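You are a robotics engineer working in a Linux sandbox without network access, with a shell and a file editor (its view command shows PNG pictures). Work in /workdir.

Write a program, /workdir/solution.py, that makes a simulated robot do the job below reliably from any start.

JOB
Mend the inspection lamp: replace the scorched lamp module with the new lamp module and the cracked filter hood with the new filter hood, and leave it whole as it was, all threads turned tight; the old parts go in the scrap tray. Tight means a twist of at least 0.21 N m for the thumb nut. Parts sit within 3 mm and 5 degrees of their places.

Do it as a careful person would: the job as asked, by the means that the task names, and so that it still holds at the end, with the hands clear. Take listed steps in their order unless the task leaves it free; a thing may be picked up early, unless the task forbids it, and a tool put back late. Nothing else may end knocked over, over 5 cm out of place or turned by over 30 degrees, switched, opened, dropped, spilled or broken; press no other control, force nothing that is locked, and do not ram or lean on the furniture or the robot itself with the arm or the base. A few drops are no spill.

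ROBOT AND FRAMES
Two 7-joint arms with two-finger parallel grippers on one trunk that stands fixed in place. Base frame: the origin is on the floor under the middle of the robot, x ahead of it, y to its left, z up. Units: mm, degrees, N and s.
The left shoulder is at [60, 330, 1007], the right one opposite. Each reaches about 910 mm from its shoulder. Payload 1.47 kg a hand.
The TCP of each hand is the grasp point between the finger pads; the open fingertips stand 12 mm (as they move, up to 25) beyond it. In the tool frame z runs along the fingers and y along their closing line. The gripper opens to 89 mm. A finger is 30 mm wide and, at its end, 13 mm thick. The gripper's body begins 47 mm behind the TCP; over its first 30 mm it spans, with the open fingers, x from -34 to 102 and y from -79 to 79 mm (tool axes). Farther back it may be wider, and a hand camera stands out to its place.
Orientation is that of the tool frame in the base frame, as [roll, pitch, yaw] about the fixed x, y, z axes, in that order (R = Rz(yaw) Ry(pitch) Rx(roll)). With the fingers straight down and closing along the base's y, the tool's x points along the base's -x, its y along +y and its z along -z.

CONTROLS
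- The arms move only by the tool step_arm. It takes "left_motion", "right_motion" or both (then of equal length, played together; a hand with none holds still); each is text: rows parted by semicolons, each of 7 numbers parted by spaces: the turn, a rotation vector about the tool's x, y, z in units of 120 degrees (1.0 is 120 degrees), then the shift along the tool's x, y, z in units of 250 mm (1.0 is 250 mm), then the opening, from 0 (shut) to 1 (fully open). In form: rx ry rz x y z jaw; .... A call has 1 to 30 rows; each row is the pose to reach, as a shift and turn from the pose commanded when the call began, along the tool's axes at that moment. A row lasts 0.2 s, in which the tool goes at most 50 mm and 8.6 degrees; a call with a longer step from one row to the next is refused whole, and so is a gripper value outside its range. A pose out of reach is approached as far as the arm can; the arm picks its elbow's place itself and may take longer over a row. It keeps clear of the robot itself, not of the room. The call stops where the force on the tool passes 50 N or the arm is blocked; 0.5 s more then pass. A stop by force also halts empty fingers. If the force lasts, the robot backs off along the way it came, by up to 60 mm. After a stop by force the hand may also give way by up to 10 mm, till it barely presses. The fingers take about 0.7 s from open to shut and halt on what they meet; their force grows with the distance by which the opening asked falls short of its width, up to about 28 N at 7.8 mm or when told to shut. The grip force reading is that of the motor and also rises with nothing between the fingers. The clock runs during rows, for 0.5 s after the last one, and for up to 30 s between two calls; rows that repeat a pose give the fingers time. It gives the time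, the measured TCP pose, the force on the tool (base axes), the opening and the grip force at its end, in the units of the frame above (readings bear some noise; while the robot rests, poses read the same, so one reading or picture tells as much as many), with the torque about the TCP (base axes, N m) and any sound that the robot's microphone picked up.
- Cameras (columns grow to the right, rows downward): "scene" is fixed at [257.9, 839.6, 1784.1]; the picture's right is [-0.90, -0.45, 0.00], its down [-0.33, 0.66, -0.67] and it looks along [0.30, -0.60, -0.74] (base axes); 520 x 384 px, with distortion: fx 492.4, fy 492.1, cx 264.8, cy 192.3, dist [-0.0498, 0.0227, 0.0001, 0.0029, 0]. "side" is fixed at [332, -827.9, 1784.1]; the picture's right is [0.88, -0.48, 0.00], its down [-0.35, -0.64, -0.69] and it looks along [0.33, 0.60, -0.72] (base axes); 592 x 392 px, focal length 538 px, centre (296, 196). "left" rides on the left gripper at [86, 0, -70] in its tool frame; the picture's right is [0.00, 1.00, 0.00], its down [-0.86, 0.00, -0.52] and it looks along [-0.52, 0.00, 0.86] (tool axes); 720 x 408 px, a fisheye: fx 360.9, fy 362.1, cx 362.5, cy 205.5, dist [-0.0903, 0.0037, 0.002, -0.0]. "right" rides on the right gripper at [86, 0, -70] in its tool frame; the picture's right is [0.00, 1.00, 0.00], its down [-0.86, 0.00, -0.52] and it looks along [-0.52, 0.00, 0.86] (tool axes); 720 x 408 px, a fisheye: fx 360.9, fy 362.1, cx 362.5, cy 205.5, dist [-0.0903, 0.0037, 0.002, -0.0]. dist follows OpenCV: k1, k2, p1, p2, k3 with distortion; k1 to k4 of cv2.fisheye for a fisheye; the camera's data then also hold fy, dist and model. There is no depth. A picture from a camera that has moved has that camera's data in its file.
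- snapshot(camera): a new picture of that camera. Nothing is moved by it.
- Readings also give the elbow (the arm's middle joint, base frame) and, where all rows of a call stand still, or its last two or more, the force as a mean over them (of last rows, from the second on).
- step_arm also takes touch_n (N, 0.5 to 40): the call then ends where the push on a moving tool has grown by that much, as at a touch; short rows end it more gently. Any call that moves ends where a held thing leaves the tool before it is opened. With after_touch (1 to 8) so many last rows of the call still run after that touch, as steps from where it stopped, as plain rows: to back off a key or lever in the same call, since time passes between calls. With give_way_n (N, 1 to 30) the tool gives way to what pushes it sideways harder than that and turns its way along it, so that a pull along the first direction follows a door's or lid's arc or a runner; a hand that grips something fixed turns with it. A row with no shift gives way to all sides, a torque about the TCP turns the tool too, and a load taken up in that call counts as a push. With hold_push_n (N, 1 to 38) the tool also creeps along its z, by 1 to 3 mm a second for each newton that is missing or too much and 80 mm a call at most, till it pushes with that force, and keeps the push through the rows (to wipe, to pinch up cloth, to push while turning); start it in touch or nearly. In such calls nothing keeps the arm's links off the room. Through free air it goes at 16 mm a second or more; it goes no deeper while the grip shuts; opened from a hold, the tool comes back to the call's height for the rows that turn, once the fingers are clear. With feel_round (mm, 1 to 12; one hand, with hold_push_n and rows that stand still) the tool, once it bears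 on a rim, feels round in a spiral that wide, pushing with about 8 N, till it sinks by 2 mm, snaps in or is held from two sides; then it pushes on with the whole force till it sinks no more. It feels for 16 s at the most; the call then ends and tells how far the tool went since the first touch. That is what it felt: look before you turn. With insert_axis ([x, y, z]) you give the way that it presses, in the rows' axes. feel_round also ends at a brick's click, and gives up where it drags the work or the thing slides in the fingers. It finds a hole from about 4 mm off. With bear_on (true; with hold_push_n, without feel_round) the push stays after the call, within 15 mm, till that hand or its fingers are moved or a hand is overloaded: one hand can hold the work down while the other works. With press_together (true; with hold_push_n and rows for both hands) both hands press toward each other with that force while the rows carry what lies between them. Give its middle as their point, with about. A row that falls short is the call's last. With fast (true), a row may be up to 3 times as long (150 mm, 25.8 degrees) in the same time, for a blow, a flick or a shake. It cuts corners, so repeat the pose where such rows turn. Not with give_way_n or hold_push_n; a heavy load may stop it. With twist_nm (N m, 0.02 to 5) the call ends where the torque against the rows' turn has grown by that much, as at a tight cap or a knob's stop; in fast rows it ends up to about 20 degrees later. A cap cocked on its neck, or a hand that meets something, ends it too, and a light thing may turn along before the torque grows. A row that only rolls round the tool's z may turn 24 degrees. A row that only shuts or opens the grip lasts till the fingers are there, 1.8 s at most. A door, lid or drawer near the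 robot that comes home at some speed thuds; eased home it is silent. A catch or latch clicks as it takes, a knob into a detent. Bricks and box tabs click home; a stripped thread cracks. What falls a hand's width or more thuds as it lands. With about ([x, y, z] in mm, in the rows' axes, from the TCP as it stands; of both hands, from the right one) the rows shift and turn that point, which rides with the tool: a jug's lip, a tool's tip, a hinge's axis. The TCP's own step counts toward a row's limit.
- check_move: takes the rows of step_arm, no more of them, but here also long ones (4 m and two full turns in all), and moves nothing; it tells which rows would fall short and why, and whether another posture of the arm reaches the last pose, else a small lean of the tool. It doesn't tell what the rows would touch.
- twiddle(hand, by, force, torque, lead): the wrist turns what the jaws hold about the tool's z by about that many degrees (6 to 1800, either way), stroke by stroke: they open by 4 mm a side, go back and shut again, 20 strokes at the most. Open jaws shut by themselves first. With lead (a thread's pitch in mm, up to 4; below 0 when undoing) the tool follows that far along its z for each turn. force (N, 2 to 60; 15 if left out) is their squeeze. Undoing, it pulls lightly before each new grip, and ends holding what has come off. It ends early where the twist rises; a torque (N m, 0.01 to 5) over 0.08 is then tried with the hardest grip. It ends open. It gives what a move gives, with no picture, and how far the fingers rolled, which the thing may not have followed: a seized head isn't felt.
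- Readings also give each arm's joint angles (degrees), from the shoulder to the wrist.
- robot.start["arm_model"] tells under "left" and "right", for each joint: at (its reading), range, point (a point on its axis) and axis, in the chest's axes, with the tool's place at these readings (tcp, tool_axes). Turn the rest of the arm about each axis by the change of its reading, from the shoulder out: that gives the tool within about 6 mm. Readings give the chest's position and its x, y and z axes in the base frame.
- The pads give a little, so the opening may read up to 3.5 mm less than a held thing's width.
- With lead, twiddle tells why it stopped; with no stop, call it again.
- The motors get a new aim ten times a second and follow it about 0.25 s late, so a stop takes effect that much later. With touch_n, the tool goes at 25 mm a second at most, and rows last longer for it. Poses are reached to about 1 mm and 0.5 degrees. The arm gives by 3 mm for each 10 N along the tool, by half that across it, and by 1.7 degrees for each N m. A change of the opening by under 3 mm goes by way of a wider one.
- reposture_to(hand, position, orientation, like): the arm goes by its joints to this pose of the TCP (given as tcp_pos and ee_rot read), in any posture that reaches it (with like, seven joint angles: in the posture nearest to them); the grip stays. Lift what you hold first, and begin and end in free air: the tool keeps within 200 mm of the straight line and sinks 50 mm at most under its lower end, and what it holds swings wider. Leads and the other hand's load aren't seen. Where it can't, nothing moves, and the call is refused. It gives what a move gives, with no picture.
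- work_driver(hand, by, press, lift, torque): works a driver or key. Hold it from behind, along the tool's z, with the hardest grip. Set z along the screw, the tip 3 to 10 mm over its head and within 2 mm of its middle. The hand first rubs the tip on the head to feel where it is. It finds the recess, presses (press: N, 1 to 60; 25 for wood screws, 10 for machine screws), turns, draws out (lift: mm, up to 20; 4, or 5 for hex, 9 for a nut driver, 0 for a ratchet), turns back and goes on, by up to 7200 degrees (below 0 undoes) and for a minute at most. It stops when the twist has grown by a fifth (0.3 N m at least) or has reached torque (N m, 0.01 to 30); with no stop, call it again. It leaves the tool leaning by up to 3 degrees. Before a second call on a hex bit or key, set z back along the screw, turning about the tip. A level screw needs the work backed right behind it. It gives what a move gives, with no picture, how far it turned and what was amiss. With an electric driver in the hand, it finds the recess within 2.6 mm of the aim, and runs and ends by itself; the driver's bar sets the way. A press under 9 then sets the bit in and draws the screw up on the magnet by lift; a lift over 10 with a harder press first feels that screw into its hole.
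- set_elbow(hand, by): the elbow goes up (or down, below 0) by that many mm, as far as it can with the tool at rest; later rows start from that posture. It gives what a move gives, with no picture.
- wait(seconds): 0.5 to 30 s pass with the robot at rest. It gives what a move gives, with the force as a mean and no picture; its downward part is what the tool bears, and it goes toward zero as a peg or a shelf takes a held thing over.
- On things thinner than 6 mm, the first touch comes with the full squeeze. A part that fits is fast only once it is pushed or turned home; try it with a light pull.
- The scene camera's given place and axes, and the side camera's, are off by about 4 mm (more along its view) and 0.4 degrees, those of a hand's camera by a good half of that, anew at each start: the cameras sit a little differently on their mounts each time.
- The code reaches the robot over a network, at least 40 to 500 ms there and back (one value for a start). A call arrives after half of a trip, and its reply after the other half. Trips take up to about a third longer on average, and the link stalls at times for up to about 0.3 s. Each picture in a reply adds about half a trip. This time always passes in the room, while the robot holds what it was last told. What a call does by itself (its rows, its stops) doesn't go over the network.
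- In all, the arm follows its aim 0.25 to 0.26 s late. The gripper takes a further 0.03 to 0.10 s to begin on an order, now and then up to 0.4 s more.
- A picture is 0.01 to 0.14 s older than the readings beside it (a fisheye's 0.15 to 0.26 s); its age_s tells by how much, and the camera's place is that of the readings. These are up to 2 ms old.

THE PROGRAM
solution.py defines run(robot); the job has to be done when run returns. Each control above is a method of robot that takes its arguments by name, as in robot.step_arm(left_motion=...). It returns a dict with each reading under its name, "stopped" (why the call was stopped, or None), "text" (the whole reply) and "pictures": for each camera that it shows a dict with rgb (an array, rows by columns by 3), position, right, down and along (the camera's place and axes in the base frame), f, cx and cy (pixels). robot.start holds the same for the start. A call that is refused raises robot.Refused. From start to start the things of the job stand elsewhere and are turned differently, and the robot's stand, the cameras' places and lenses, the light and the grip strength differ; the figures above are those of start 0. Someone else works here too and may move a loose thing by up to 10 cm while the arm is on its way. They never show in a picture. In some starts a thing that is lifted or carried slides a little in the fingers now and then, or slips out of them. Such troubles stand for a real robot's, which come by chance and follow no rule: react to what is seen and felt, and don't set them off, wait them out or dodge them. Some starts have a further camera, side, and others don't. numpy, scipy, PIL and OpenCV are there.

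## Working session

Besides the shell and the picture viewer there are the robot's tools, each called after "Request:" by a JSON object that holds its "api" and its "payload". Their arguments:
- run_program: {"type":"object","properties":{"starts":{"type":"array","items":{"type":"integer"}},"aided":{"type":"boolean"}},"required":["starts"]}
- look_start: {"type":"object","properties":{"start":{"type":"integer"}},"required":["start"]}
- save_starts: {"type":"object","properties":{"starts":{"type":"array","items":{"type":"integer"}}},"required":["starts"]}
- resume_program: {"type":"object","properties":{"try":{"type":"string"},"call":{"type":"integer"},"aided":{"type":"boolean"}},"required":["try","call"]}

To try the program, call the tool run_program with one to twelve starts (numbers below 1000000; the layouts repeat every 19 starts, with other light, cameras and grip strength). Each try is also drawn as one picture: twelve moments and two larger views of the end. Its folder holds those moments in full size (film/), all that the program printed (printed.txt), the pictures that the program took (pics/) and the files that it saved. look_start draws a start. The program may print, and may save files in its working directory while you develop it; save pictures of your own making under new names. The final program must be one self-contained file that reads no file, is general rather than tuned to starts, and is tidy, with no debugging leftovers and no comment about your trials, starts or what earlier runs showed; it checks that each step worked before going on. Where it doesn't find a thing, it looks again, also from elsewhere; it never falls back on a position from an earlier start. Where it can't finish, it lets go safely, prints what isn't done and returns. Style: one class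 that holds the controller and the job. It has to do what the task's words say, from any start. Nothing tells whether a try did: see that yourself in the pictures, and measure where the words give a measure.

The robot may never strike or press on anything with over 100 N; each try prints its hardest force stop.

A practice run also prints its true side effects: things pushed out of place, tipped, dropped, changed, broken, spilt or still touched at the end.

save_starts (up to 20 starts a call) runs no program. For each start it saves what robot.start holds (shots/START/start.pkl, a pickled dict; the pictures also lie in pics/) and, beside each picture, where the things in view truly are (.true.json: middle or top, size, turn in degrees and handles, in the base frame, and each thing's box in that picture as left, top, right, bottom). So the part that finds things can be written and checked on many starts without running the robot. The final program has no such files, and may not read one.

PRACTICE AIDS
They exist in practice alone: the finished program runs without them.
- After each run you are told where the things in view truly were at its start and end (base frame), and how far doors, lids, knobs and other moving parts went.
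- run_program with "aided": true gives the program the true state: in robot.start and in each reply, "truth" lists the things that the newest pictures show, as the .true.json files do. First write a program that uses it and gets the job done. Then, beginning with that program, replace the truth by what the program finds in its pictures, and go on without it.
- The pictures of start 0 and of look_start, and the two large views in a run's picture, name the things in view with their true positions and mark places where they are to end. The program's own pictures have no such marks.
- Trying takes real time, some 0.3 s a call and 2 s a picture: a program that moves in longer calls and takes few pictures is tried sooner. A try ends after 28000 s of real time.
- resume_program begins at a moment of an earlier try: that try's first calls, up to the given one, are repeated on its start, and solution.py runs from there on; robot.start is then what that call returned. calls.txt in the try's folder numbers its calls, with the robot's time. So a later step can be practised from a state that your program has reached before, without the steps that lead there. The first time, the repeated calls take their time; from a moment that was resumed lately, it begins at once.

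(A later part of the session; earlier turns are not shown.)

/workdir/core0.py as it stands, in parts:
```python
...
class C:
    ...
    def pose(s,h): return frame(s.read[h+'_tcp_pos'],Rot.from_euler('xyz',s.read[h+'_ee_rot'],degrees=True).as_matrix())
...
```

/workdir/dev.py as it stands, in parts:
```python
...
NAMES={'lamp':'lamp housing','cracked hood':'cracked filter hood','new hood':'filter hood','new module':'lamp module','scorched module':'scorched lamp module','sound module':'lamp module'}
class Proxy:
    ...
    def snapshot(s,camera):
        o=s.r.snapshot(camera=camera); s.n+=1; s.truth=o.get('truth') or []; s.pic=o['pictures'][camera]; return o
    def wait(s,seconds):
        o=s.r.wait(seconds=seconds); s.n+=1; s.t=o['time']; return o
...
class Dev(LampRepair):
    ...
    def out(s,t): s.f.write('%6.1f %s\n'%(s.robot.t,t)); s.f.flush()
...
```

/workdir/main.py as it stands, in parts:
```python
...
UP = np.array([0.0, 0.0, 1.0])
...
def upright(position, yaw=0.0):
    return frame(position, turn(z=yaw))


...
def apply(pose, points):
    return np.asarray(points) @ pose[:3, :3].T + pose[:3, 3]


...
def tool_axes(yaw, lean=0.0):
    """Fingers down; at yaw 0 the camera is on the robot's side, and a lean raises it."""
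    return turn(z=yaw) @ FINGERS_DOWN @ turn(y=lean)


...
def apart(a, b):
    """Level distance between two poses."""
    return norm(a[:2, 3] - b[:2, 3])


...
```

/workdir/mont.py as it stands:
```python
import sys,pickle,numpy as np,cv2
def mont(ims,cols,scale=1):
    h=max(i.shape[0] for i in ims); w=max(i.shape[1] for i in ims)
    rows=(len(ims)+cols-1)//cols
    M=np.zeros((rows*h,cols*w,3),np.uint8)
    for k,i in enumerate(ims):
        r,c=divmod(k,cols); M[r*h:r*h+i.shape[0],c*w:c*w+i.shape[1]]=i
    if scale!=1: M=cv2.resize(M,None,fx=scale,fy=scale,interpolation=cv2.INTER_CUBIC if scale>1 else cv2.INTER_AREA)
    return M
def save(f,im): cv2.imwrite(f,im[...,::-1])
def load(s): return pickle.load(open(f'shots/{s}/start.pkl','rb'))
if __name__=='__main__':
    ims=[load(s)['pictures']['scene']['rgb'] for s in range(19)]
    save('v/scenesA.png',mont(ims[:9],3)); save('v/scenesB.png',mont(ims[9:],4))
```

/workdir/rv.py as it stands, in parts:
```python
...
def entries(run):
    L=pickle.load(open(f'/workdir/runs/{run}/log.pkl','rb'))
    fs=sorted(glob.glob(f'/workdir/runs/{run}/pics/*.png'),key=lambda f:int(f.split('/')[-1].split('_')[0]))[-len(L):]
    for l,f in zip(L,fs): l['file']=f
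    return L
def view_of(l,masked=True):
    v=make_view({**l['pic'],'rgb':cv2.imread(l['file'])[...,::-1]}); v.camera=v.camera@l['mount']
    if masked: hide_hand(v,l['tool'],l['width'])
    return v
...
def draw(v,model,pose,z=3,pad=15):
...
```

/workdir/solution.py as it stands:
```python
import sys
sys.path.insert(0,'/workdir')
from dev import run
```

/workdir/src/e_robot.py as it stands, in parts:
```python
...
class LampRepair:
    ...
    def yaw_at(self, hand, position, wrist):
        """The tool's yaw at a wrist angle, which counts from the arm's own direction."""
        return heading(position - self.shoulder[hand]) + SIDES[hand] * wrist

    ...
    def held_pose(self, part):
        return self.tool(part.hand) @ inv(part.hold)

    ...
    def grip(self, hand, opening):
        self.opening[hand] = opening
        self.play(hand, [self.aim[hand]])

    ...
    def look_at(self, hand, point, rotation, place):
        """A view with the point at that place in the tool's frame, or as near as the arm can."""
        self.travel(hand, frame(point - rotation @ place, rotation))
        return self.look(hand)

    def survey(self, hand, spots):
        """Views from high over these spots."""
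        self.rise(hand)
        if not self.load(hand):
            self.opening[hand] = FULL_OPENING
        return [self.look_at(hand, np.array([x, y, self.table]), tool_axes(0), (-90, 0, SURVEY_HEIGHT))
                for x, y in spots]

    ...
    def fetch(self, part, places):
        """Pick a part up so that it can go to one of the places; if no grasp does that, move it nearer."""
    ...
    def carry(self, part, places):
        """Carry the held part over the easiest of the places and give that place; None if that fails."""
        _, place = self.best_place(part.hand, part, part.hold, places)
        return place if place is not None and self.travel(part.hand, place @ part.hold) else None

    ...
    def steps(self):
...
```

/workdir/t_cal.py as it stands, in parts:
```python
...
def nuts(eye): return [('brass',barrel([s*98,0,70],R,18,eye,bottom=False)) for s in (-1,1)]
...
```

Request:
{"api": "run_program", "payload": {"starts": [26,38,34,33,23,31,32,24,35,29,21,22]}}

```text
start 26: the program ran to its end; ended at 1167 s after 569 calls; force stops 0; side effects: none; picture: runs/029_start26/film.png
truly, at the start (base frame, mm): filter hood middle [784.0, 84.0, 751.0], turned 91.0 degrees; lamp module middle [599.0, 135.0, 751.0], turned -178.0 degrees; thumb nut middle [680.0, 13.0, 819.0], turned -90.0 degrees; thumb nut middle [680.0, -183.0, 819.0], turned -90.0 degrees; cracked filter hood middle [680.0, -85.0, 799.0], turned -90.0 degrees; tray top [700.0, -346.0, 744.0], turned -102.0 degrees; blue last forepart middle [646.0, 395.0, 751.0], turned -180.0 degrees; lamp housing middle [680.0, -85.0, 782.0], turned -90.0 degrees
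truly, at the end (base frame, mm): filter hood middle [681.0, -84.0, 799.0], turned 90.0 degrees; lamp module middle [680.0, -85.0, 789.0], turned 137.0 degrees; thumb nut middle [681.0, 13.0, 819.0], turned -79.0 degrees; thumb nut middle [680.0, -183.0, 819.0], turned 135.0 degrees; scorched lamp module middle [693.0, -384.0, 755.0], turned -132.0 degrees; cracked filter hood middle [703.0, -330.0, 755.0], turned -11.0 degrees; tray top [700.0, -346.0, 744.0], turned -102.0 degrees; blue last forepart middle [646.0, 395.0, 751.0], turned -180.0 degrees; green last forepart middle [652.0, 570.0, 751.0], turned -180.0 degrees
the lamp is mended
time 1166.8

start 38: the program ran to its end; ended at 1061 s after 560 calls; force stops 0; side effects: none; picture: runs/029_start38/film.png
truly, at the start (base frame, mm): filter hood middle [670.0, 299.0, 751.0], turned -38.0 degrees; lamp module middle [758.0, 116.0, 751.0], turned -51.0 degrees; thumb nut middle [680.0, 113.0, 819.0], turned -90.0 degrees; thumb nut middle [680.0, -83.0, 819.0], turned -90.0 degrees; cracked filter hood middle [680.0, 15.0, 799.0], turned -90.0 degrees; tray top [671.0, -258.0, 744.0], turned -83.0 degrees
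truly, at the end (base frame, mm): filter hood middle [680.0, 16.0, 799.0], turned -89.0 degrees; lamp module middle [680.0, 16.0, 789.0], turned -6.0 degrees; thumb nut middle [678.0, 114.0, 819.0], turned -68.0 degrees; thumb nut middle [682.0, -82.0, 819.0], turned 119.0 degrees; scorched lamp module middle [665.0, -217.0, 755.0], turned -113.0 degrees; cracked filter hood middle [673.0, -274.0, 755.0], turned -173.0 degrees; tray top [671.0, -258.0, 744.0], turned -83.0 degrees; blue last forepart middle [646.0, 495.0, 751.0], turned -180.0 degrees
the lamp is mended
time 1060.6

start 34: the program ran to its end; ended at 1138 s after 556 calls; force stops 0; side effects: none; picture: runs/029_start34/film.png
truly, at the start (base frame, mm): filter hood middle [472.0, 170.0, 751.0], turned 89.0 degrees; lamp module middle [465.0, 349.0, 751.0], turned 1.0 degrees; thumb nut middle [580.0, 113.0, 819.0], turned -90.0 degrees; thumb nut middle [580.0, -83.0, 819.0], turned -90.0 degrees; cracked filter hood middle [580.0, 15.0, 799.0], turned -90.0 degrees; tray top [610.0, -230.0, 744.0], turned -78.0 degrees; scrap tray middle [610.0, -230.0, 752.0], turned -78.0 degrees; lamp housing middle [580.0, 15.0, 782.0], turned -90.0 degrees; blue last forepart middle [546.0, 495.0, 751.0], turned -180.0 degrees
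truly, at the end (base frame, mm): filter hood middle [580.0, 15.0, 799.0], turned 90.0 degrees; lamp module middle [579.0, 16.0, 790.0], turned 2.0 degrees; thumb nut middle [579.0, 114.0, 819.0], turned -78.0 degrees; thumb nut middle [579.0, -82.0, 819.0], turned 150.0 degrees; scorched lamp module middle [543.0, -204.0, 755.0], turned -109.0 degrees; cracked filter hood middle [613.0, -244.0, 755.0], turned -168.0 degrees; tray top [610.0, -230.0, 744.0], turned -78.0 degrees; blue last forepart middle [546.0, 495.0, 751.0], turned -180.0 degrees; yellow last heel middle [629.0, 585.0, 774.0], turned -180.0 degrees; green last forepart middle [551.0, 670.0, 751.0], turned -180.0 degrees
the new hood is not where it was
the lamp is mended
time 1137.7

start 33: the program ran to its end; ended at 1044 s after 533 calls; force stops 0; side effects: none; picture: runs/029_start33/film.png
truly, at the start (base frame, mm): filter hood middle [706.0, 308.0, 751.0], turned -15.0 degrees; lamp module middle [513.0, 86.0, 751.0], turned -61.0 degrees; thumb nut middle [630.0, 163.0, 819.0], turned -90.0 degrees; thumb nut middle [630.0, -33.0, 819.0], turned -90.0 degrees; cracked filter hood middle [630.0, 65.0, 799.0], turned -90.0 degrees; tray top [626.0, -181.0, 744.0], turned -101.0 degrees; scrap tray middle [626.0, -181.0, 752.0], turned -101.0 degrees; lamp housing middle [630.0, 65.0, 782.0], turned -90.0 degrees; blue last forepart middle [596.0, 545.0, 751.0], turned -180.0 degrees
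truly, at the end (base frame, mm): filter hood middle [630.0, 66.0, 799.0], turned 90.0 degrees; lamp module middle [629.0, 65.0, 789.0], turned -31.0 degrees; thumb nut middle [629.0, 163.0, 819.0], turned -76.0 degrees; thumb nut middle [630.0, -33.0, 819.0], turned 133.0 degrees; scorched lamp module middle [620.0, -217.0, 755.0], turned -131.0 degrees; cracked filter hood middle [628.0, -166.0, 755.0], turned -11.0 degrees; tray top [626.0, -181.0, 744.0], turned -101.0 degrees; blue last forepart middle [596.0, 545.0, 751.0], turned -180.0 degrees
the lamp is mended
time 1043.7

start 23: the program ran to its end; ended at 1064 s after 529 calls; force stops 0; side effects: none; picture: runs/029_start23/film.png
truly, at the start (base frame, mm): filter hood middle [591.0, 325.0, 751.0], turned -6.0 degrees; lamp module middle [737.0, 132.0, 751.0], turned -85.0 degrees; thumb nut middle [630.0, 113.0, 819.0], turned -90.0 degrees; thumb nut middle [630.0, -83.0, 819.0], turned -90.0 degrees; cracked filter hood middle [630.0, 15.0, 799.0], turned -90.0 degrees; tray top [680.0, -254.0, 744.0], turned -90.0 degrees; lamp housing middle [630.0, 15.0, 782.0], turned -90.0 degrees; scrap tray middle [680.0, -254.0, 752.0], turned -90.0 degrees; blue last forepart middle [596.0, 495.0, 751.0], turned -180.0 degrees
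truly, at the end (base frame, mm): filter hood middle [630.0, 16.0, 799.0], turned -90.0 degrees; lamp module middle [630.0, 15.0, 789.0], turned -84.0 degrees; thumb nut middle [630.0, 113.0, 819.0], turned -67.0 degrees; thumb nut middle [629.0, -83.0, 819.0], turned 133.0 degrees; scorched lamp module middle [680.0, -292.0, 755.0], turned -120.0 degrees; cracked filter hood middle [681.0, -238.0, 755.0], turned 180.0 degrees; tray top [680.0, -254.0, 744.0], turned -90.0 degrees; blue last forepart middle [596.0, 495.0, 751.0], turned -180.0 degrees
the lamp is mended
time 1063.3

start 31: the program ran to its end; ended at 968 s after 566 calls; force stops 0; side effects: none; picture: runs/029_start31/film.png
truly, at the start (base frame, mm): filter hood middle [659.0, 194.0, 751.0], turned -171.0 degrees; lamp module middle [732.0, -3.0, 751.0], turned 153.0 degrees; thumb nut middle [630.0, 63.0, 819.0], turned -90.0 degrees; thumb nut middle [630.0, -133.0, 819.0], turned -90.0 degrees; cracked filter hood middle [630.0, -35.0, 799.0], turned -90.0 degrees; tray top [671.0, -285.0, 744.0], turned -84.0 degrees; lamp housing middle [630.0, -35.0, 782.0], turned -90.0 degrees; scrap tray middle [671.0, -285.0, 752.0], turned -84.0 degrees; blue last forepart middle [596.0, 445.0, 751.0], turned -180.0 degrees
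truly, at the end (base frame, mm): filter hood middle [630.0, -35.0, 799.0], turned -90.0 degrees; lamp module middle [629.0, -34.0, 789.0], turned -13.0 degrees; thumb nut middle [629.0, 63.0, 819.0], turned -167.0 degrees; thumb nut middle [630.0, -133.0, 819.0], turned 118.0 degrees; scorched lamp module middle [726.0, -238.0, 755.0], turned -114.0 degrees; cracked filter hood middle [674.0, -300.0, 755.0], turned -174.0 degrees; tray top [671.0, -285.0, 744.0], turned -84.0 degrees; blue last forepart middle [596.0, 445.0, 751.0], turned -180.0 degrees; green last forepart middle [601.0, 620.0, 751.0], turned -180.0 degrees; yellow last heel middle [679.0, 535.0, 774.0], turned -180.0 degrees
the lamp is mended
time 968.0

start 32: the program ran to its end; ended at 916 s after 557 calls; force stops 0; side effects: none; picture: runs/029_start32/film.png
truly, at the start (base frame, mm): filter hood middle [467.0, 220.0, 751.0], turned 8.0 degrees; lamp module middle [718.0, 56.0, 751.0], turned -166.0 degrees; thumb nut middle [530.0, 63.0, 819.0], turned -90.0 degrees; thumb nut middle [530.0, -133.0, 819.0], turned -90.0 degrees; cracked filter hood middle [530.0, -35.0, 799.0], turned -90.0 degrees; tray top [597.0, -274.0, 744.0], turned -85.0 degrees; lamp housing middle [530.0, -35.0, 782.0], turned -90.0 degrees; scrap tray middle [597.0, -274.0, 752.0], turned -85.0 degrees; blue last forepart middle [496.0, 445.0, 751.0], turned -180.0 degrees
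truly, at the end (base frame, mm): filter hood middle [529.0, -35.0, 799.0], turned -90.0 degrees; lamp module middle [529.0, -35.0, 789.0], turned -102.0 degrees; thumb nut middle [529.0, 63.0, 819.0], turned -92.0 degrees; thumb nut middle [529.0, -133.0, 819.0], turned 147.0 degrees; scorched lamp module middle [623.0, -232.0, 755.0], turned -111.0 degrees; cracked filter hood middle [598.0, -291.0, 755.0], turned 5.0 degrees; tray top [597.0, -274.0, 744.0], turned -85.0 degrees; blue last forepart middle [496.0, 445.0, 751.0], turned -180.0 degrees; yellow last heel middle [579.0, 535.0, 774.0], turned -180.0 degrees; scrap tray middle [597.0, -274.0, 752.0], turned -85.0 degrees; orange instep block middle [655.0, 445.0, 763.0], turned -180.0 degrees; yellow instep block middle [659.0, 530.0, 763.0], turned -180.0 degrees
the new module is not where it was
the lamp is mended
time 915.7

start 24: the program ran to its end; ended at 874 s after 523 calls; force stops 0; side effects: none; picture: runs/029_start24/film.png
truly, at the start (base frame, mm): filter hood middle [574.0, 324.0, 751.0], turned -94.0 degrees; lamp module middle [690.0, 161.0, 751.0], turned -2.0 degrees; thumb nut middle [580.0, 163.0, 819.0], turned -90.0 degrees; thumb nut middle [580.0, -33.0, 819.0], turned -90.0 degrees; cracked filter hood middle [580.0, 65.0, 799.0], turned -90.0 degrees; tray top [644.0, -181.0, 744.0], turned -92.0 degrees; lamp housing middle [580.0, 65.0, 782.0], turned -90.0 degrees; scrap tray middle [644.0, -181.0, 752.0], turned -92.0 degrees
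truly, at the end (base frame, mm): filter hood middle [580.0, 66.0, 799.0], turned -89.0 degrees; lamp module middle [580.0, 65.0, 789.0], turned 15.0 degrees; thumb nut middle [579.0, 163.0, 819.0], turned -68.0 degrees; thumb nut middle [581.0, -33.0, 819.0], turned 166.0 degrees; scorched lamp module middle [645.0, -141.0, 755.0], turned -122.0 degrees; cracked filter hood middle [645.0, -198.0, 755.0], turned -2.0 degrees; tray top [644.0, -181.0, 744.0], turned -92.0 degrees; blue last forepart middle [546.0, 545.0, 751.0], turned -180.0 degrees; yellow last heel middle [629.0, 635.0, 774.0], turned -180.0 degrees
the lamp is mended
time 873.9

start 35: the program ran to its end; ended at 858 s after 528 calls; force stops 0; side effects: none; picture: runs/029_start35/film.png
truly, at the start (base frame, mm): filter hood middle [481.0, 173.0, 751.0], turned 103.0 degrees; lamp module middle [612.0, -20.0, 751.0], turned 133.0 degrees; thumb nut middle [530.0, -37.0, 819.0], turned -90.0 degrees; thumb nut middle [530.0, -233.0, 819.0], turned -90.0 degrees; cracked filter hood middle [530.0, -135.0, 799.0], turned -90.0 degrees; tray top [536.0, -345.0, 744.0], turned -88.0 degrees; blue last forepart middle [496.0, 345.0, 751.0], turned -180.0 degrees; lamp housing middle [530.0, -135.0, 782.0], turned -90.0 degrees; scrap tray middle [536.0, -345.0, 752.0], turned -88.0 degrees; orange instep block middle [655.0, 345.0, 763.0], turned -180.0 degrees; yellow last heel middle [579.0, 435.0, 774.0], turned -180.0 degrees; yellow instep block middle [659.0, 430.0, 763.0], turned -180.0 degrees
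truly, at the end (base frame, mm): filter hood middle [530.0, -135.0, 799.0], turned 90.0 degrees; lamp module middle [530.0, -134.0, 789.0], turned -152.0 degrees; thumb nut middle [530.0, -36.0, 819.0], turned 146.0 degrees; thumb nut middle [529.0, -232.0, 819.0], turned 147.0 degrees; scorched lamp module middle [534.0, -306.0, 755.0], turned 67.0 degrees; cracked filter hood middle [538.0, -361.0, 755.0], turned -178.0 degrees; tray top [536.0, -345.0, 744.0], turned -88.0 degrees; green last forepart middle [502.0, 520.0, 751.0], turned -180.0 degrees; blue last forepart middle [496.0, 345.0, 751.0], turned -180.0 degrees; yellow last heel middle [579.0, 435.0, 774.0], turned -180.0 degrees; scrap tray middle [536.0, -345.0, 752.0], turned -88.0 degrees; yellow instep block middle [659.0, 430.0, 763.0], turned -180.0 degrees; orange last heel middle [686.0, 520.0, 774.0], turned -180.0 degrees; pin block middle [420.0, 765.0, 749.0], turned -90.0 degrees
the lamp is mended
time 858.1

start 29: the program ran to its end; ended at 1057 s after 528 calls; force stops 0; side effects: none; picture: runs/029_start29/film.png
truly, at the start (base frame, mm): filter hood middle [569.0, 230.0, 751.0], turned 32.0 degrees; lamp module middle [666.0, 83.0, 751.0], turned -123.0 degrees; thumb nut middle [580.0, 113.0, 819.0], turned -90.0 degrees; thumb nut middle [580.0, -83.0, 819.0], turned -90.0 degrees; cracked filter hood middle [580.0, 15.0, 799.0], turned -90.0 degrees; tray top [600.0, -204.0, 744.0], turned -84.0 degrees; scrap tray middle [600.0, -204.0, 752.0], turned -84.0 degrees; lamp housing middle [580.0, 15.0, 782.0], turned -90.0 degrees; blue last forepart middle [546.0, 495.0, 751.0], turned -180.0 degrees
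truly, at the end (base frame, mm): filter hood middle [580.0, 16.0, 799.0], turned 90.0 degrees; lamp module middle [580.0, 15.0, 789.0], turned -93.0 degrees; thumb nut middle [580.0, 113.0, 819.0], turned -65.0 degrees; thumb nut middle [579.0, -83.0, 819.0], turned 149.0 degrees; scorched lamp module middle [655.0, -156.0, 755.0], turned -115.0 degrees; cracked filter hood middle [601.0, -219.0, 755.0], turned -175.0 degrees; tray top [600.0, -204.0, 744.0], turned -84.0 degrees; blue last forepart middle [546.0, 495.0, 751.0], turned -180.0 degrees; yellow last heel middle [629.0, 585.0, 774.0], turned -180.0 degrees; green last forepart middle [551.0, 670.0, 751.0], turned -180.0 degrees
the lamp is mended
time 1056.3

start 21: the program ran to its end; ended at 871 s after 527 calls; force stops 0; side effects: none; picture: runs/029_start21/film.png
truly, at the start (base frame, mm): filter hood middle [581.0, 97.0, 751.0], turned -148.0 degrees; lamp module middle [583.0, -77.0, 751.0], turned 39.0 degrees; thumb nut middle [480.0, -37.0, 819.0], turned -90.0 degrees; thumb nut middle [480.0, -233.0, 819.0], turned -90.0 degrees; cracked filter hood middle [480.0, -135.0, 799.0], turned -90.0 degrees; tray top [523.0, -393.0, 744.0], turned -86.0 degrees; lamp housing middle [480.0, -135.0, 782.0], turned -90.0 degrees; scrap tray middle [523.0, -393.0, 752.0], turned -86.0 degrees; blue last forepart middle [446.0, 345.0, 751.0], turned -180.0 degrees
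truly, at the end (base frame, mm): filter hood middle [481.0, -135.0, 799.0], turned -90.0 degrees; lamp module middle [480.0, -135.0, 789.0], turned 68.0 degrees; thumb nut middle [481.0, -37.0, 819.0], turned 148.0 degrees; thumb nut middle [480.0, -233.0, 819.0], turned 138.0 degrees; scorched lamp module middle [490.0, -356.0, 755.0], turned -116.0 degrees; cracked filter hood middle [525.0, -408.0, 755.0], turned -176.0 degrees; tray top [523.0, -393.0, 744.0], turned -86.0 degrees; green last forepart middle [452.0, 520.0, 751.0], turned -180.0 degrees; yellow last heel middle [529.0, 435.0, 774.0], turned -180.0 degrees; blue last forepart middle [446.0, 345.0, 751.0], turned -180.0 degrees; scrap tray middle [523.0, -393.0, 752.0], turned -86.0 degrees; yellow instep block middle [609.0, 430.0, 763.0], turned -180.0 degrees; orange last heel middle [636.0, 520.0, 774.0], turned -180.0 degrees; orange instep block middle [605.0, 345.0, 763.0], turned -180.0 degrees; lamp housing middle [480.0, -135.0, 782.0], turned -90.0 degrees
the lamp is mended
time 871.2

start 22: the program ran to its end; ended at 1073 s after 628 calls; force stops 0; side effects: none; picture: runs/029_start22/film.png
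truly, at the start (base frame, mm): filter hood middle [521.0, 349.0, 751.0], turned 6.0 degrees; lamp module middle [432.0, 0.0, 751.0], turned -176.0 degrees; thumb nut middle [530.0, 113.0, 819.0], turned -90.0 degrees; thumb nut middle [530.0, -83.0, 819.0], turned -90.0 degrees; cracked filter hood middle [530.0, 15.0, 799.0], turned -90.0 degrees; tray top [552.0, -243.0, 744.0], turned -76.0 degrees; lamp housing middle [530.0, 15.0, 782.0], turned -90.0 degrees; scrap tray middle [552.0, -243.0, 752.0], turned -76.0 degrees; blue last forepart middle [496.0, 495.0, 751.0], turned -180.0 degrees
truly, at the end (base frame, mm): filter hood middle [529.0, 14.0, 799.0], turned -89.0 degrees; lamp module middle [529.0, 15.0, 789.0], turned -131.0 degrees; thumb nut middle [529.0, 113.0, 819.0], turned -92.0 degrees; thumb nut middle [427.0, -124.0, 749.0], turned 86.0 degrees; scorched lamp module middle [482.0, -218.0, 755.0], turned -106.0 degrees; cracked filter hood middle [556.0, -259.0, 755.0], turned -165.0 degrees; tray top [552.0, -243.0, 744.0], turned -76.0 degrees; blue last forepart middle [496.0, 495.0, 751.0], turned -180.0 degrees; yellow last heel middle [579.0, 585.0, 774.0], turned -180.0 degrees; green last forepart middle [501.0, 670.0, 751.0], turned -180.0 degrees; scrap tray middle [552.0, -243.0, 752.0], turned -76.0 degrees; orange instep block middle [655.0, 495.0, 763.0], turned -180.0 degrees
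the thumb nut has slipped out of the right hand
the thumb nut is not where it was
the thumb nut is not where it was
the thumb nut is not where it was
the thumb nut is not where it was
the thumb nut is not where it was
the thumb nut is not where it was
the thumb nut is not where it was
the thumb nut is not where it was
the thumb nut is not where it was
the thumb nut is not where it was
the thumb nut is not where it was
the thumb nut is not where it was
cannot go on: the thumb nut could not be brought to its place
not done: put a thumb nut on and tighten it; check the finished work
time 1072.8
```

```bash
cd /workdir && n=$(grep -n "EXC Interr" runs/029_start22/trace.txt | head -1 | cut -d: -f1); sed -n "$((n-14)),$((n+36))p" runs/029_start22/trace.txt | cut -c1-190; grep -n "press_in\|push_down" -A0 runs/029_start34/trace.txt | cut -c1-200
```

```text
 306.2    . 170 r n=12  z=845.4 w=27.9 F=[-5.1 -3.3  1.6] Mz=-0.02   q=[ -35   61   83  107  -63   76 -111]
 307.8    . 171 r n=13 {'touch_n': 5} z=845.4 w=27.9 F=[-2.  -0.2 -0.8] Mz=-0.03 stopped in row 5 (right hand): the force on the tool changed by as muc  q=[ -35   61   82  107  -63   76 -111
 308.7    . 172 r n=1  z=845.4 w=27.9 F=[-5.5 -2.5  2. ] Mz=-0.04   q=[ -35   60   83  107  -63   75 -111]
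 310.1    . 173 r n=1  z=845.5 w=41.9 F=[-0.3 -0.6  0.5] Mz=-0.02   q=[ -35   60   83  107  -63   75 -111]
 313.1    . 174 r n=12  z=844.0 w=41.9 F=[ 0.  -0.5  0.4] Mz=0.00   q=[-13  28  45 111 -25  51 137]
 313.9    . 175 r n=1  z=843.9 w=41.9 F=[ 0.  -0.1  0.7] Mz=0.00   q=[-13  28  45 111 -25  51 137]
 314.9    . 176 r n=1  z=843.7 w=27.9 F=[-3.6 -0.2  2. ] Mz=0.03   q=[-13  28  45 111 -25  52 137]
 317.9    . 177 r n=12  z=844.2 w=27.9 F=[-3.2 -1.2 -1.5] Mz=-0.01   q=[ -35   61   82  107  -64   75 -111]
 321.1    . 178 r n=13 {'touch_n': 5} z=855.0 w=27.9 F=[ 0.2  0.  -0.7] Mz=0.02   q=[ -35   60   83  107  -63   76 -112]
 321.1 >table_places thumb nut
 321.1 <table_places  thumb nut at [531.8 -82.  836.5] hold [ 0.4  0.  27.5] 
 321.1 >lay_on_table thumb nut
 322.3    . 179 r n=2  z=891.6 w=27.9 F=[-0.7  0.9 -0.7] Mz=-0.02   q=[ -36   57   86  105  -59   79 -113]
 323.7    . 180 r n=4  z=887.3 w=0.0 F=[ 0.2 -0.3 -0.5] Mz=0.03  ['heard: thud'] q=[-49  53  96 126 -56  73 -91]
 323.7 EXC InterruptedError('the thumb nut has slipped out of the right hand')
 323.7 >search thumb nut
 325.9    . 181 r n=8  z=1067.5 w=88.8 F=[ 0.  -1.   0.3] Mz=0.00   q=[ -65   58  132  124  -40  101 -104]
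 328.8    . 184 r n=5  z=1073.5 w=88.8 F=[ 0.7 -0.2 -0.5] Mz=0.02   q=[ -45   41  119  110  -36   92 -101]
 329.9 <track True lamp at [530.8  15.1 782.2] 17] [0.86 219] [0.84 109] [0.83 108] [0.81 181]
 329.9 <identify True thumb nut at [ 426.  -123.5  748.7]  108] [0.81 181] [0.73 92] [0.68 86] [0.63 79]
 329.9 <search None thumb nut at [ 426.  -123.5  748.7] 
 329.9 <take_nut_off None thumb nut at [ 426.  -123.5  748.7] 
 329.9 >fetch cracked hood
 329.9  plan ('right', -90, array([ 0. ,  0. , 25.8]), array([0., 0.])) 0.0s
 329.9 >close_on cracked hood
 333.2    . 187 r n=12  z=889.0 w=63.9 F=[ 0.3  0.9 -0.3] Mz=-0.03   q=[ -9  41  59  93 -37  67 -31]
 334.3 <track True cracked hood at [530.6  15.5 798.7] 1 181] [0.73 92] [0.68 86] [0.63 79] [0.99 75]
 337.1    . 190 r n=5 {'touch_n': 5} z=842.4 w=63.9 F=[-2.  -0.6 -0.7] Mz=0.02   q=[ -7  44  56  96 -40  62 -29]
 338.2 <track True cracked hood at [530.6  15.3 798.7] 73 92] [0.68 86] [0.63 79] [0.99 75] [0.99 75]
 341.0    . 193 r n=10 {'touch_n': 5} z=813.8 w=63.9 F=[-0.4 -0.2 -0.7] Mz=0.00   q=[ -6  47  54  97 -43  60 -28]
 342.1 <track True cracked hood at [530.4  15.4 798.7] 63 79] [0.99 75] [0.99 75] [0.87 54] [0.85 53]
 343.2    . 196 r n=1  z=814.2 w=63.9 F=[ 0.3  1.  -0.1] Mz=0.01   q=[ -7  47  54  97 -43  59 -28]
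 344.7    . 197 r n=1  z=814.2 w=49.9 F=[-0.5  0.2  2.5] Mz=-0.03   q=[ -7  47  54  97 -43  59 -28]
 344.7 <close_on True cracked hood at [530.4  15.4 798.7] 
 344.7 >lift cracked hood
 347.3    . 198 r n=10 {'touch_n': 8} z=839.2 w=49.9 F=[ 0.   0.6 -1.4] Mz=-0.02   q=[ -8  44  56  97 -41  62 -29]
 348.5    . 199 r n=3  z=889.8 w=49.9 F=[-0.4 -0.3 -1.9] Mz=0.01   q=[ -8  40  58  94 -37  67 -31]
 349.6 <sits_well True cracked hood at [531.   15.7 874.8] hold [-1.   0.3 26. ] 97 60] [0.97 60] [0.95 59] [0.55 42] [0.54 41]
 349.6 <lift True cracked hood at [531.   15.7 874.8] hold [-1.   0.3 26. ] 
 349.6 <fetch True cracked hood at [531.   15.7 874.8] hold [-1.   0.3 26. ] 
 349.6 >measure scrap tray
 352.5    . 202 r n=10  z=899.4 w=49.9 F=[ 0.1 -0.1 -0.4] Mz=-0.03   q=[-37   5  64 126  -6  51  16]
 354.8    . 205 r n=2  z=900.6 w=49.9 F=[ 0.2 -0.3 -0.6] Mz=0.00   q=[-27  20  57 114 -20  56  24]
 356.0 <track True scrap tray at [ 552.5 -242.3  752.2] 95 59] [0.55 42] [0.54 41] [1.00 62] [1.00 62]
 356.0 <measure True scrap tray at [ 552.5 -242.3  752.2] 
 357.9    . 208 r n=5  z=889.5 w=49.9 F=[ 0.   0.8 -0.8] Mz=0.00   q=[-42  18  54 117 -18  53   7]
 359.0 <sits_well True cracked hood at [ 558.1 -255.7  870.2] hold [-0.1 -0.4 30. ] 95 72] [0.95 72] [0.95 72] [0.95 72] [0.95 72]
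 359.0 >lower cracked hood
 363.9    . 211 r n=11 {'touch_n': 6} z=786.4 w=49.9 F=[ 0.4 -0.2 -1.2] Mz=0.01   q=[-35  30  45 120 -32  42  16]
 365.0 <sits_well True cracked hood at [ 556.7 -258.9  767.9] hold [-0.2 -0.4 29.5] 95 72] [0.95 72] [0.96 73] [0.96 73] [0.43 33]
 366.5    . 214 r n=3 {'touch_n': 5} z=776.6 w=49.9 F=[ 1.   0.2 -1.2] Mz=0.00   q=[-34  31  44 120 -33  41  16]
295: 602.8 >press_in new module
--
302: 612.7 >push_down new module
--
304: 614.3 <push_down 1.5514734500169425 new module at [578.2  14.9 789.9] hold [-0.   1.  35.3] 
--
310: 619.7 <press_in True new module at [578.4  15.7 788.4] 
--
413: 772.0 >push_down thumb nut
--
416: 776.2 <push_down 0.35992992913111266 thumb nut at [578.7 114.  825.7] hold [ 0.   0.6 28.6] 
```

View /workdir/runs/029_start22/film.png

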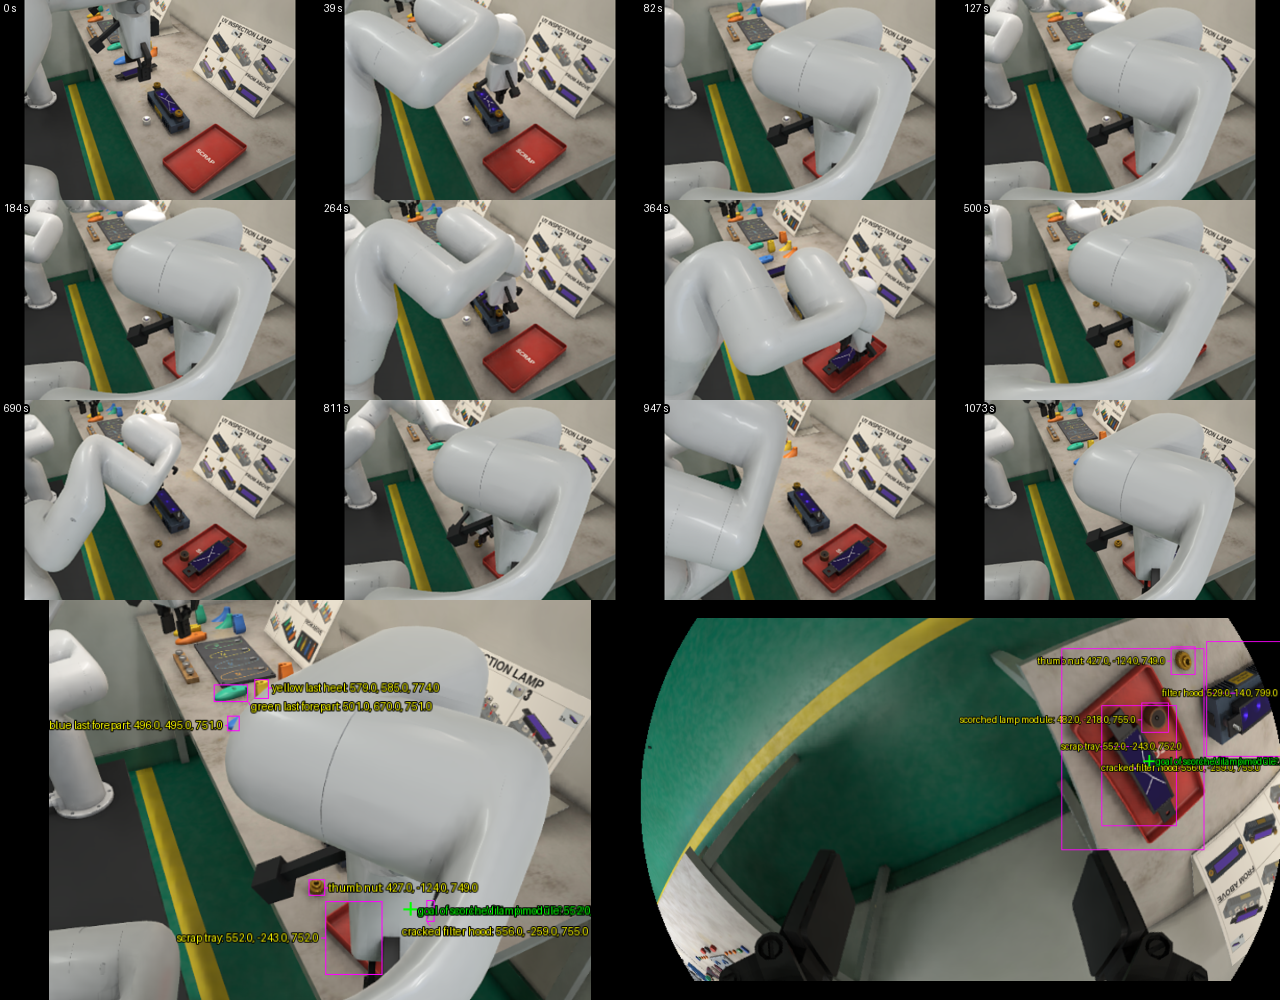

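```bash
cd /workdir && n=$(grep -n "close_on thumb" runs/029_start22/trace.txt | sed -n 2p | cut -d: -f1); sed -n "$((n-2)),$((n+22))p" runs/029_start22/trace.txt | cut -c1-190; python3 - <<'E'
from rv import *
L=entries('029_start22')
G=[l for l in L if l['tag']=='fetch/close_on' and l['n']>380]
ims=[]
for l in G[:6]:
    v=view_of(l); P=[p for n,p,h,_,seat in l['parts'] if n=='thumb nut' and seat is None]
    p=min(P,key=lambda p:apart(p,l['tool'])); ims.append(draw(v,nut_edges,p,z=3,pad=25)); print(l['n'],p[:3,3])
save('v/t.png',mont(ims,3,1))
E
```

```text
 704.5 >fetch thumb nut
 704.5  plan ('left', 15, array([ 0. ,  0. , 28.2]), array([0., 0.])) 0.0s
 704.5 >close_on thumb nut
 709.5    . 433 r n=21  z=1052.6 w=0.0 F=[-0.4  0.2  0.3] Mz=0.02   q=[ -25  -32    2  132    1   80 -174]
 713.9    . 434 reposture right [-106.7, 76.5, 134.4, 125.7, -49.5, 114.7, -116.4]
 718.7    . 435 l n=21  z=888.1 w=42.4 F=[ 0.4  0.9 -0.2] Mz=-0.01   q=[  0  51  72  92 -50  75 -84]
 719.8 <track True thumb nut at [ 426.5 -123.8  748.7] .65 42] [0.65 42] [0.15 10] [0.08 5] [0.60 39]
 724.4    . 438 l n=10 {'touch_n': 5} z=797.6 w=42.4 F=[ 0.4 -0.1 -0.8] Mz=-0.01   q=[  2  58  66  96 -57  66 -81]
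 725.5 <track False thumb nut at [ 426.5 -123.8  748.7] .15 10] [0.08 5] [0.60 39] [0.38 25] [0.38 25]
 725.5 >search thumb nut
 727.3    . 441 l n=5  z=888.7 w=42.4 F=[-1.3 -0.5 -0.2] Mz=-0.01   q=[  0  52  73  92 -51  75 -84]
 732.3    . 442 l n=21  z=1059.8 w=42.4 F=[0. 0. 0.] Mz=0.01   q=[-107   76  135  125  -49  116 -116]
 734.6    . 443 r n=9  z=1067.7 w=88.9 F=[-0.6  0.8 -0.8] Mz=-0.04   q=[ -77   57  136  127  -36  100 -111]
 737.9    . 446 r n=5  z=1069.3 w=88.9 F=[ 0.3  0.  -0.5] Mz=-0.02   q=[ -61   40  126  116  -31   90 -107]
 739.0 <track True lamp at [530.7  14.4 782.2] 0 39] [0.38 25] [0.38 25] [0.91 223] [0.91 223]
 739.0 <identify True thumb nut at [ 425.9 -123.7  748.7]  25] [0.91 223] [0.91 223] [0.71 89] [0.67 84]
 739.0 <search None thumb nut at [ 425.9 -123.7  748.7] 
 739.0 <close_on False thumb nut at [ 425.9 -123.7  748.7] 
 739.0 <fetch False thumb nut at [ 425.9 -123.7  748.7] 
 739.0 >fetch thumb nut
 739.0  plan ('left', 15, array([ 0. ,  0. , 28.2]), array([0., 0.])) 0.1s
 739.0 >close_on thumb nut
 742.6    . 449 r n=13  z=1060.2 w=88.9 F=[ 0.3  0.  -0.4] Mz=-0.02   q=[-106   77  136  125  -49  116 -115]
 747.6    . 450 l n=21  z=886.8 w=42.4 F=[ 0.   0.1 -0.2] Mz=-0.01   q=[  1  51  71  92 -50  74 -84]
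 748.6 <track True thumb nut at [ 426.4 -123.9  748.7]  223] [0.91 223] [0.71 89] [0.67 84] [0.60 39]
437 [ 426.  -123.5  739.7]
440 [ 426.5 -123.8  739.7]
452 [ 425.9 -123.7  739.7]
455 [ 426.4 -123.9  739.7]
467 [ 425.7 -124.   739.7]
470 [ 426.3 -123.7  739.7]
```

View /workdir/v/t.png

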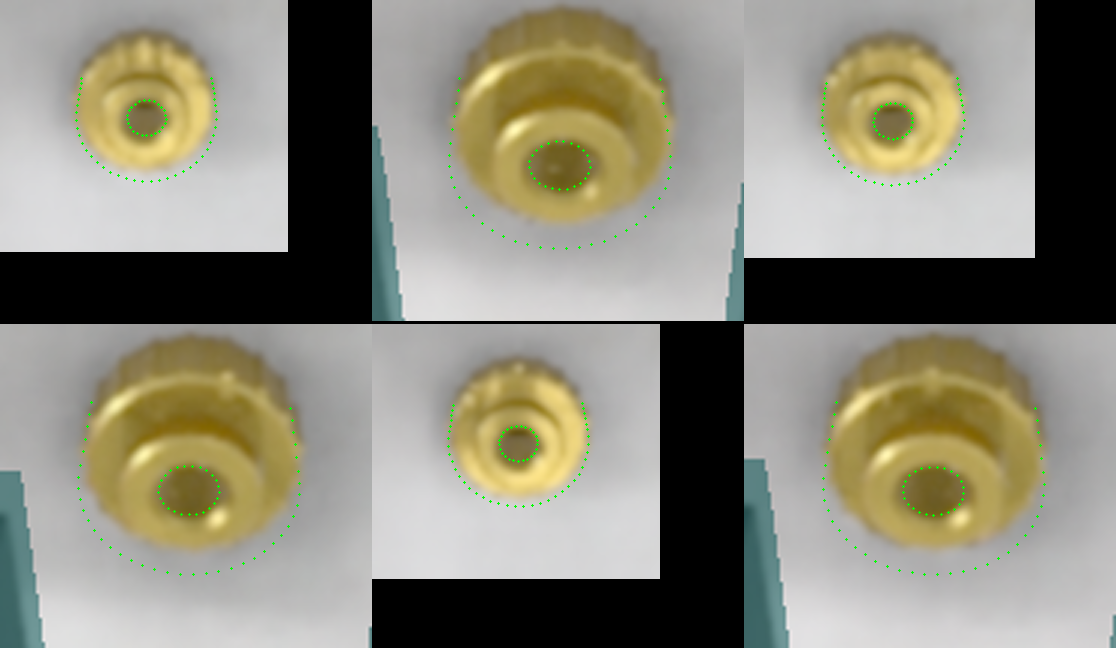

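```bash
cd /workdir && cp -r src src_029 && cat > drops2.py <<'E'
import sys; sys.path.insert(0,'/workdir')
from dev import *
def run(robot):
    s=Dev(robot); rng=np.random.default_rng(int(abs(robot.start['pictures']['scene']['rgb'].sum())))
    try:
        st=s.steps()
        for name,f in st[:5]: f()
        for part in (s.new_module,s.nuts[0],s.nuts[1],s.old_module):
          for k in range(3):
            try:
                off=[rng.uniform(-90,90),rng.choice([-1,1])*rng.uniform(36,48),100]
                places=[upright(apply(s.lamp.pose,off))]
                if not (s.fetch(part,places) or s.fetch(part,places)) or s.carry(part,places) is None: break
                h=part.hand; part.pose=s.held_pose(part); part.hand=None; s.grip(h,60); s.robot.wait(3)
                s.stack=['D '+part.name]
                x,y=part.pose[:2,3]
                V=s.survey(h,[(x,y-60),(x,y+60),(x+70,y+150),(x+70,y-150)])
                T=[t for l in s.log[-4:] for t in l['truth'] if t['name']==NAMES.get(part.name,part.name)]
                others=[apply(p.pose,9*UP) for p in s.parts if p is not part and p.round]
                T=[t for t in T if all(norm(o-t['centre'])>12 for o in others)]
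                if not T: print(part.name,'lost'); s.stack=[]; break
                t=T[0]; print(part.name,(np.array(t['centre'])-s.lamp.pose[:3,3]).round(),t['yaw'],t['tilt'],t['size'])
                s.stack=['C '+part.name]
                if t['tilt']>4:
                    for w,z in ((40,130),(130,90),(220,130),(310,90)):
                        s.look_at(h,np.array(t['centre']),tool_axes(s.yaw_at(h,np.array(t['centre']),w)),(0,0,z))
                s.stack=[]
                part.pose=upright(np.array(t['centre'])-part.size[2]/2*UP)
                if t['tilt']>4: break
            except Exception as e: print(repr(e)); s.stack=[]; break
    except Exception as e:
        print('FAILED',repr(e)); s.out(traceback.format_exc())
    finally: pickle.dump(s.log,open('log.pkl','wb'))
E
printf "import sys\nsys.path.insert(0,'/workdir')\nfrom drops2 import run\n" > solution.py
```

```text
(no output)
```

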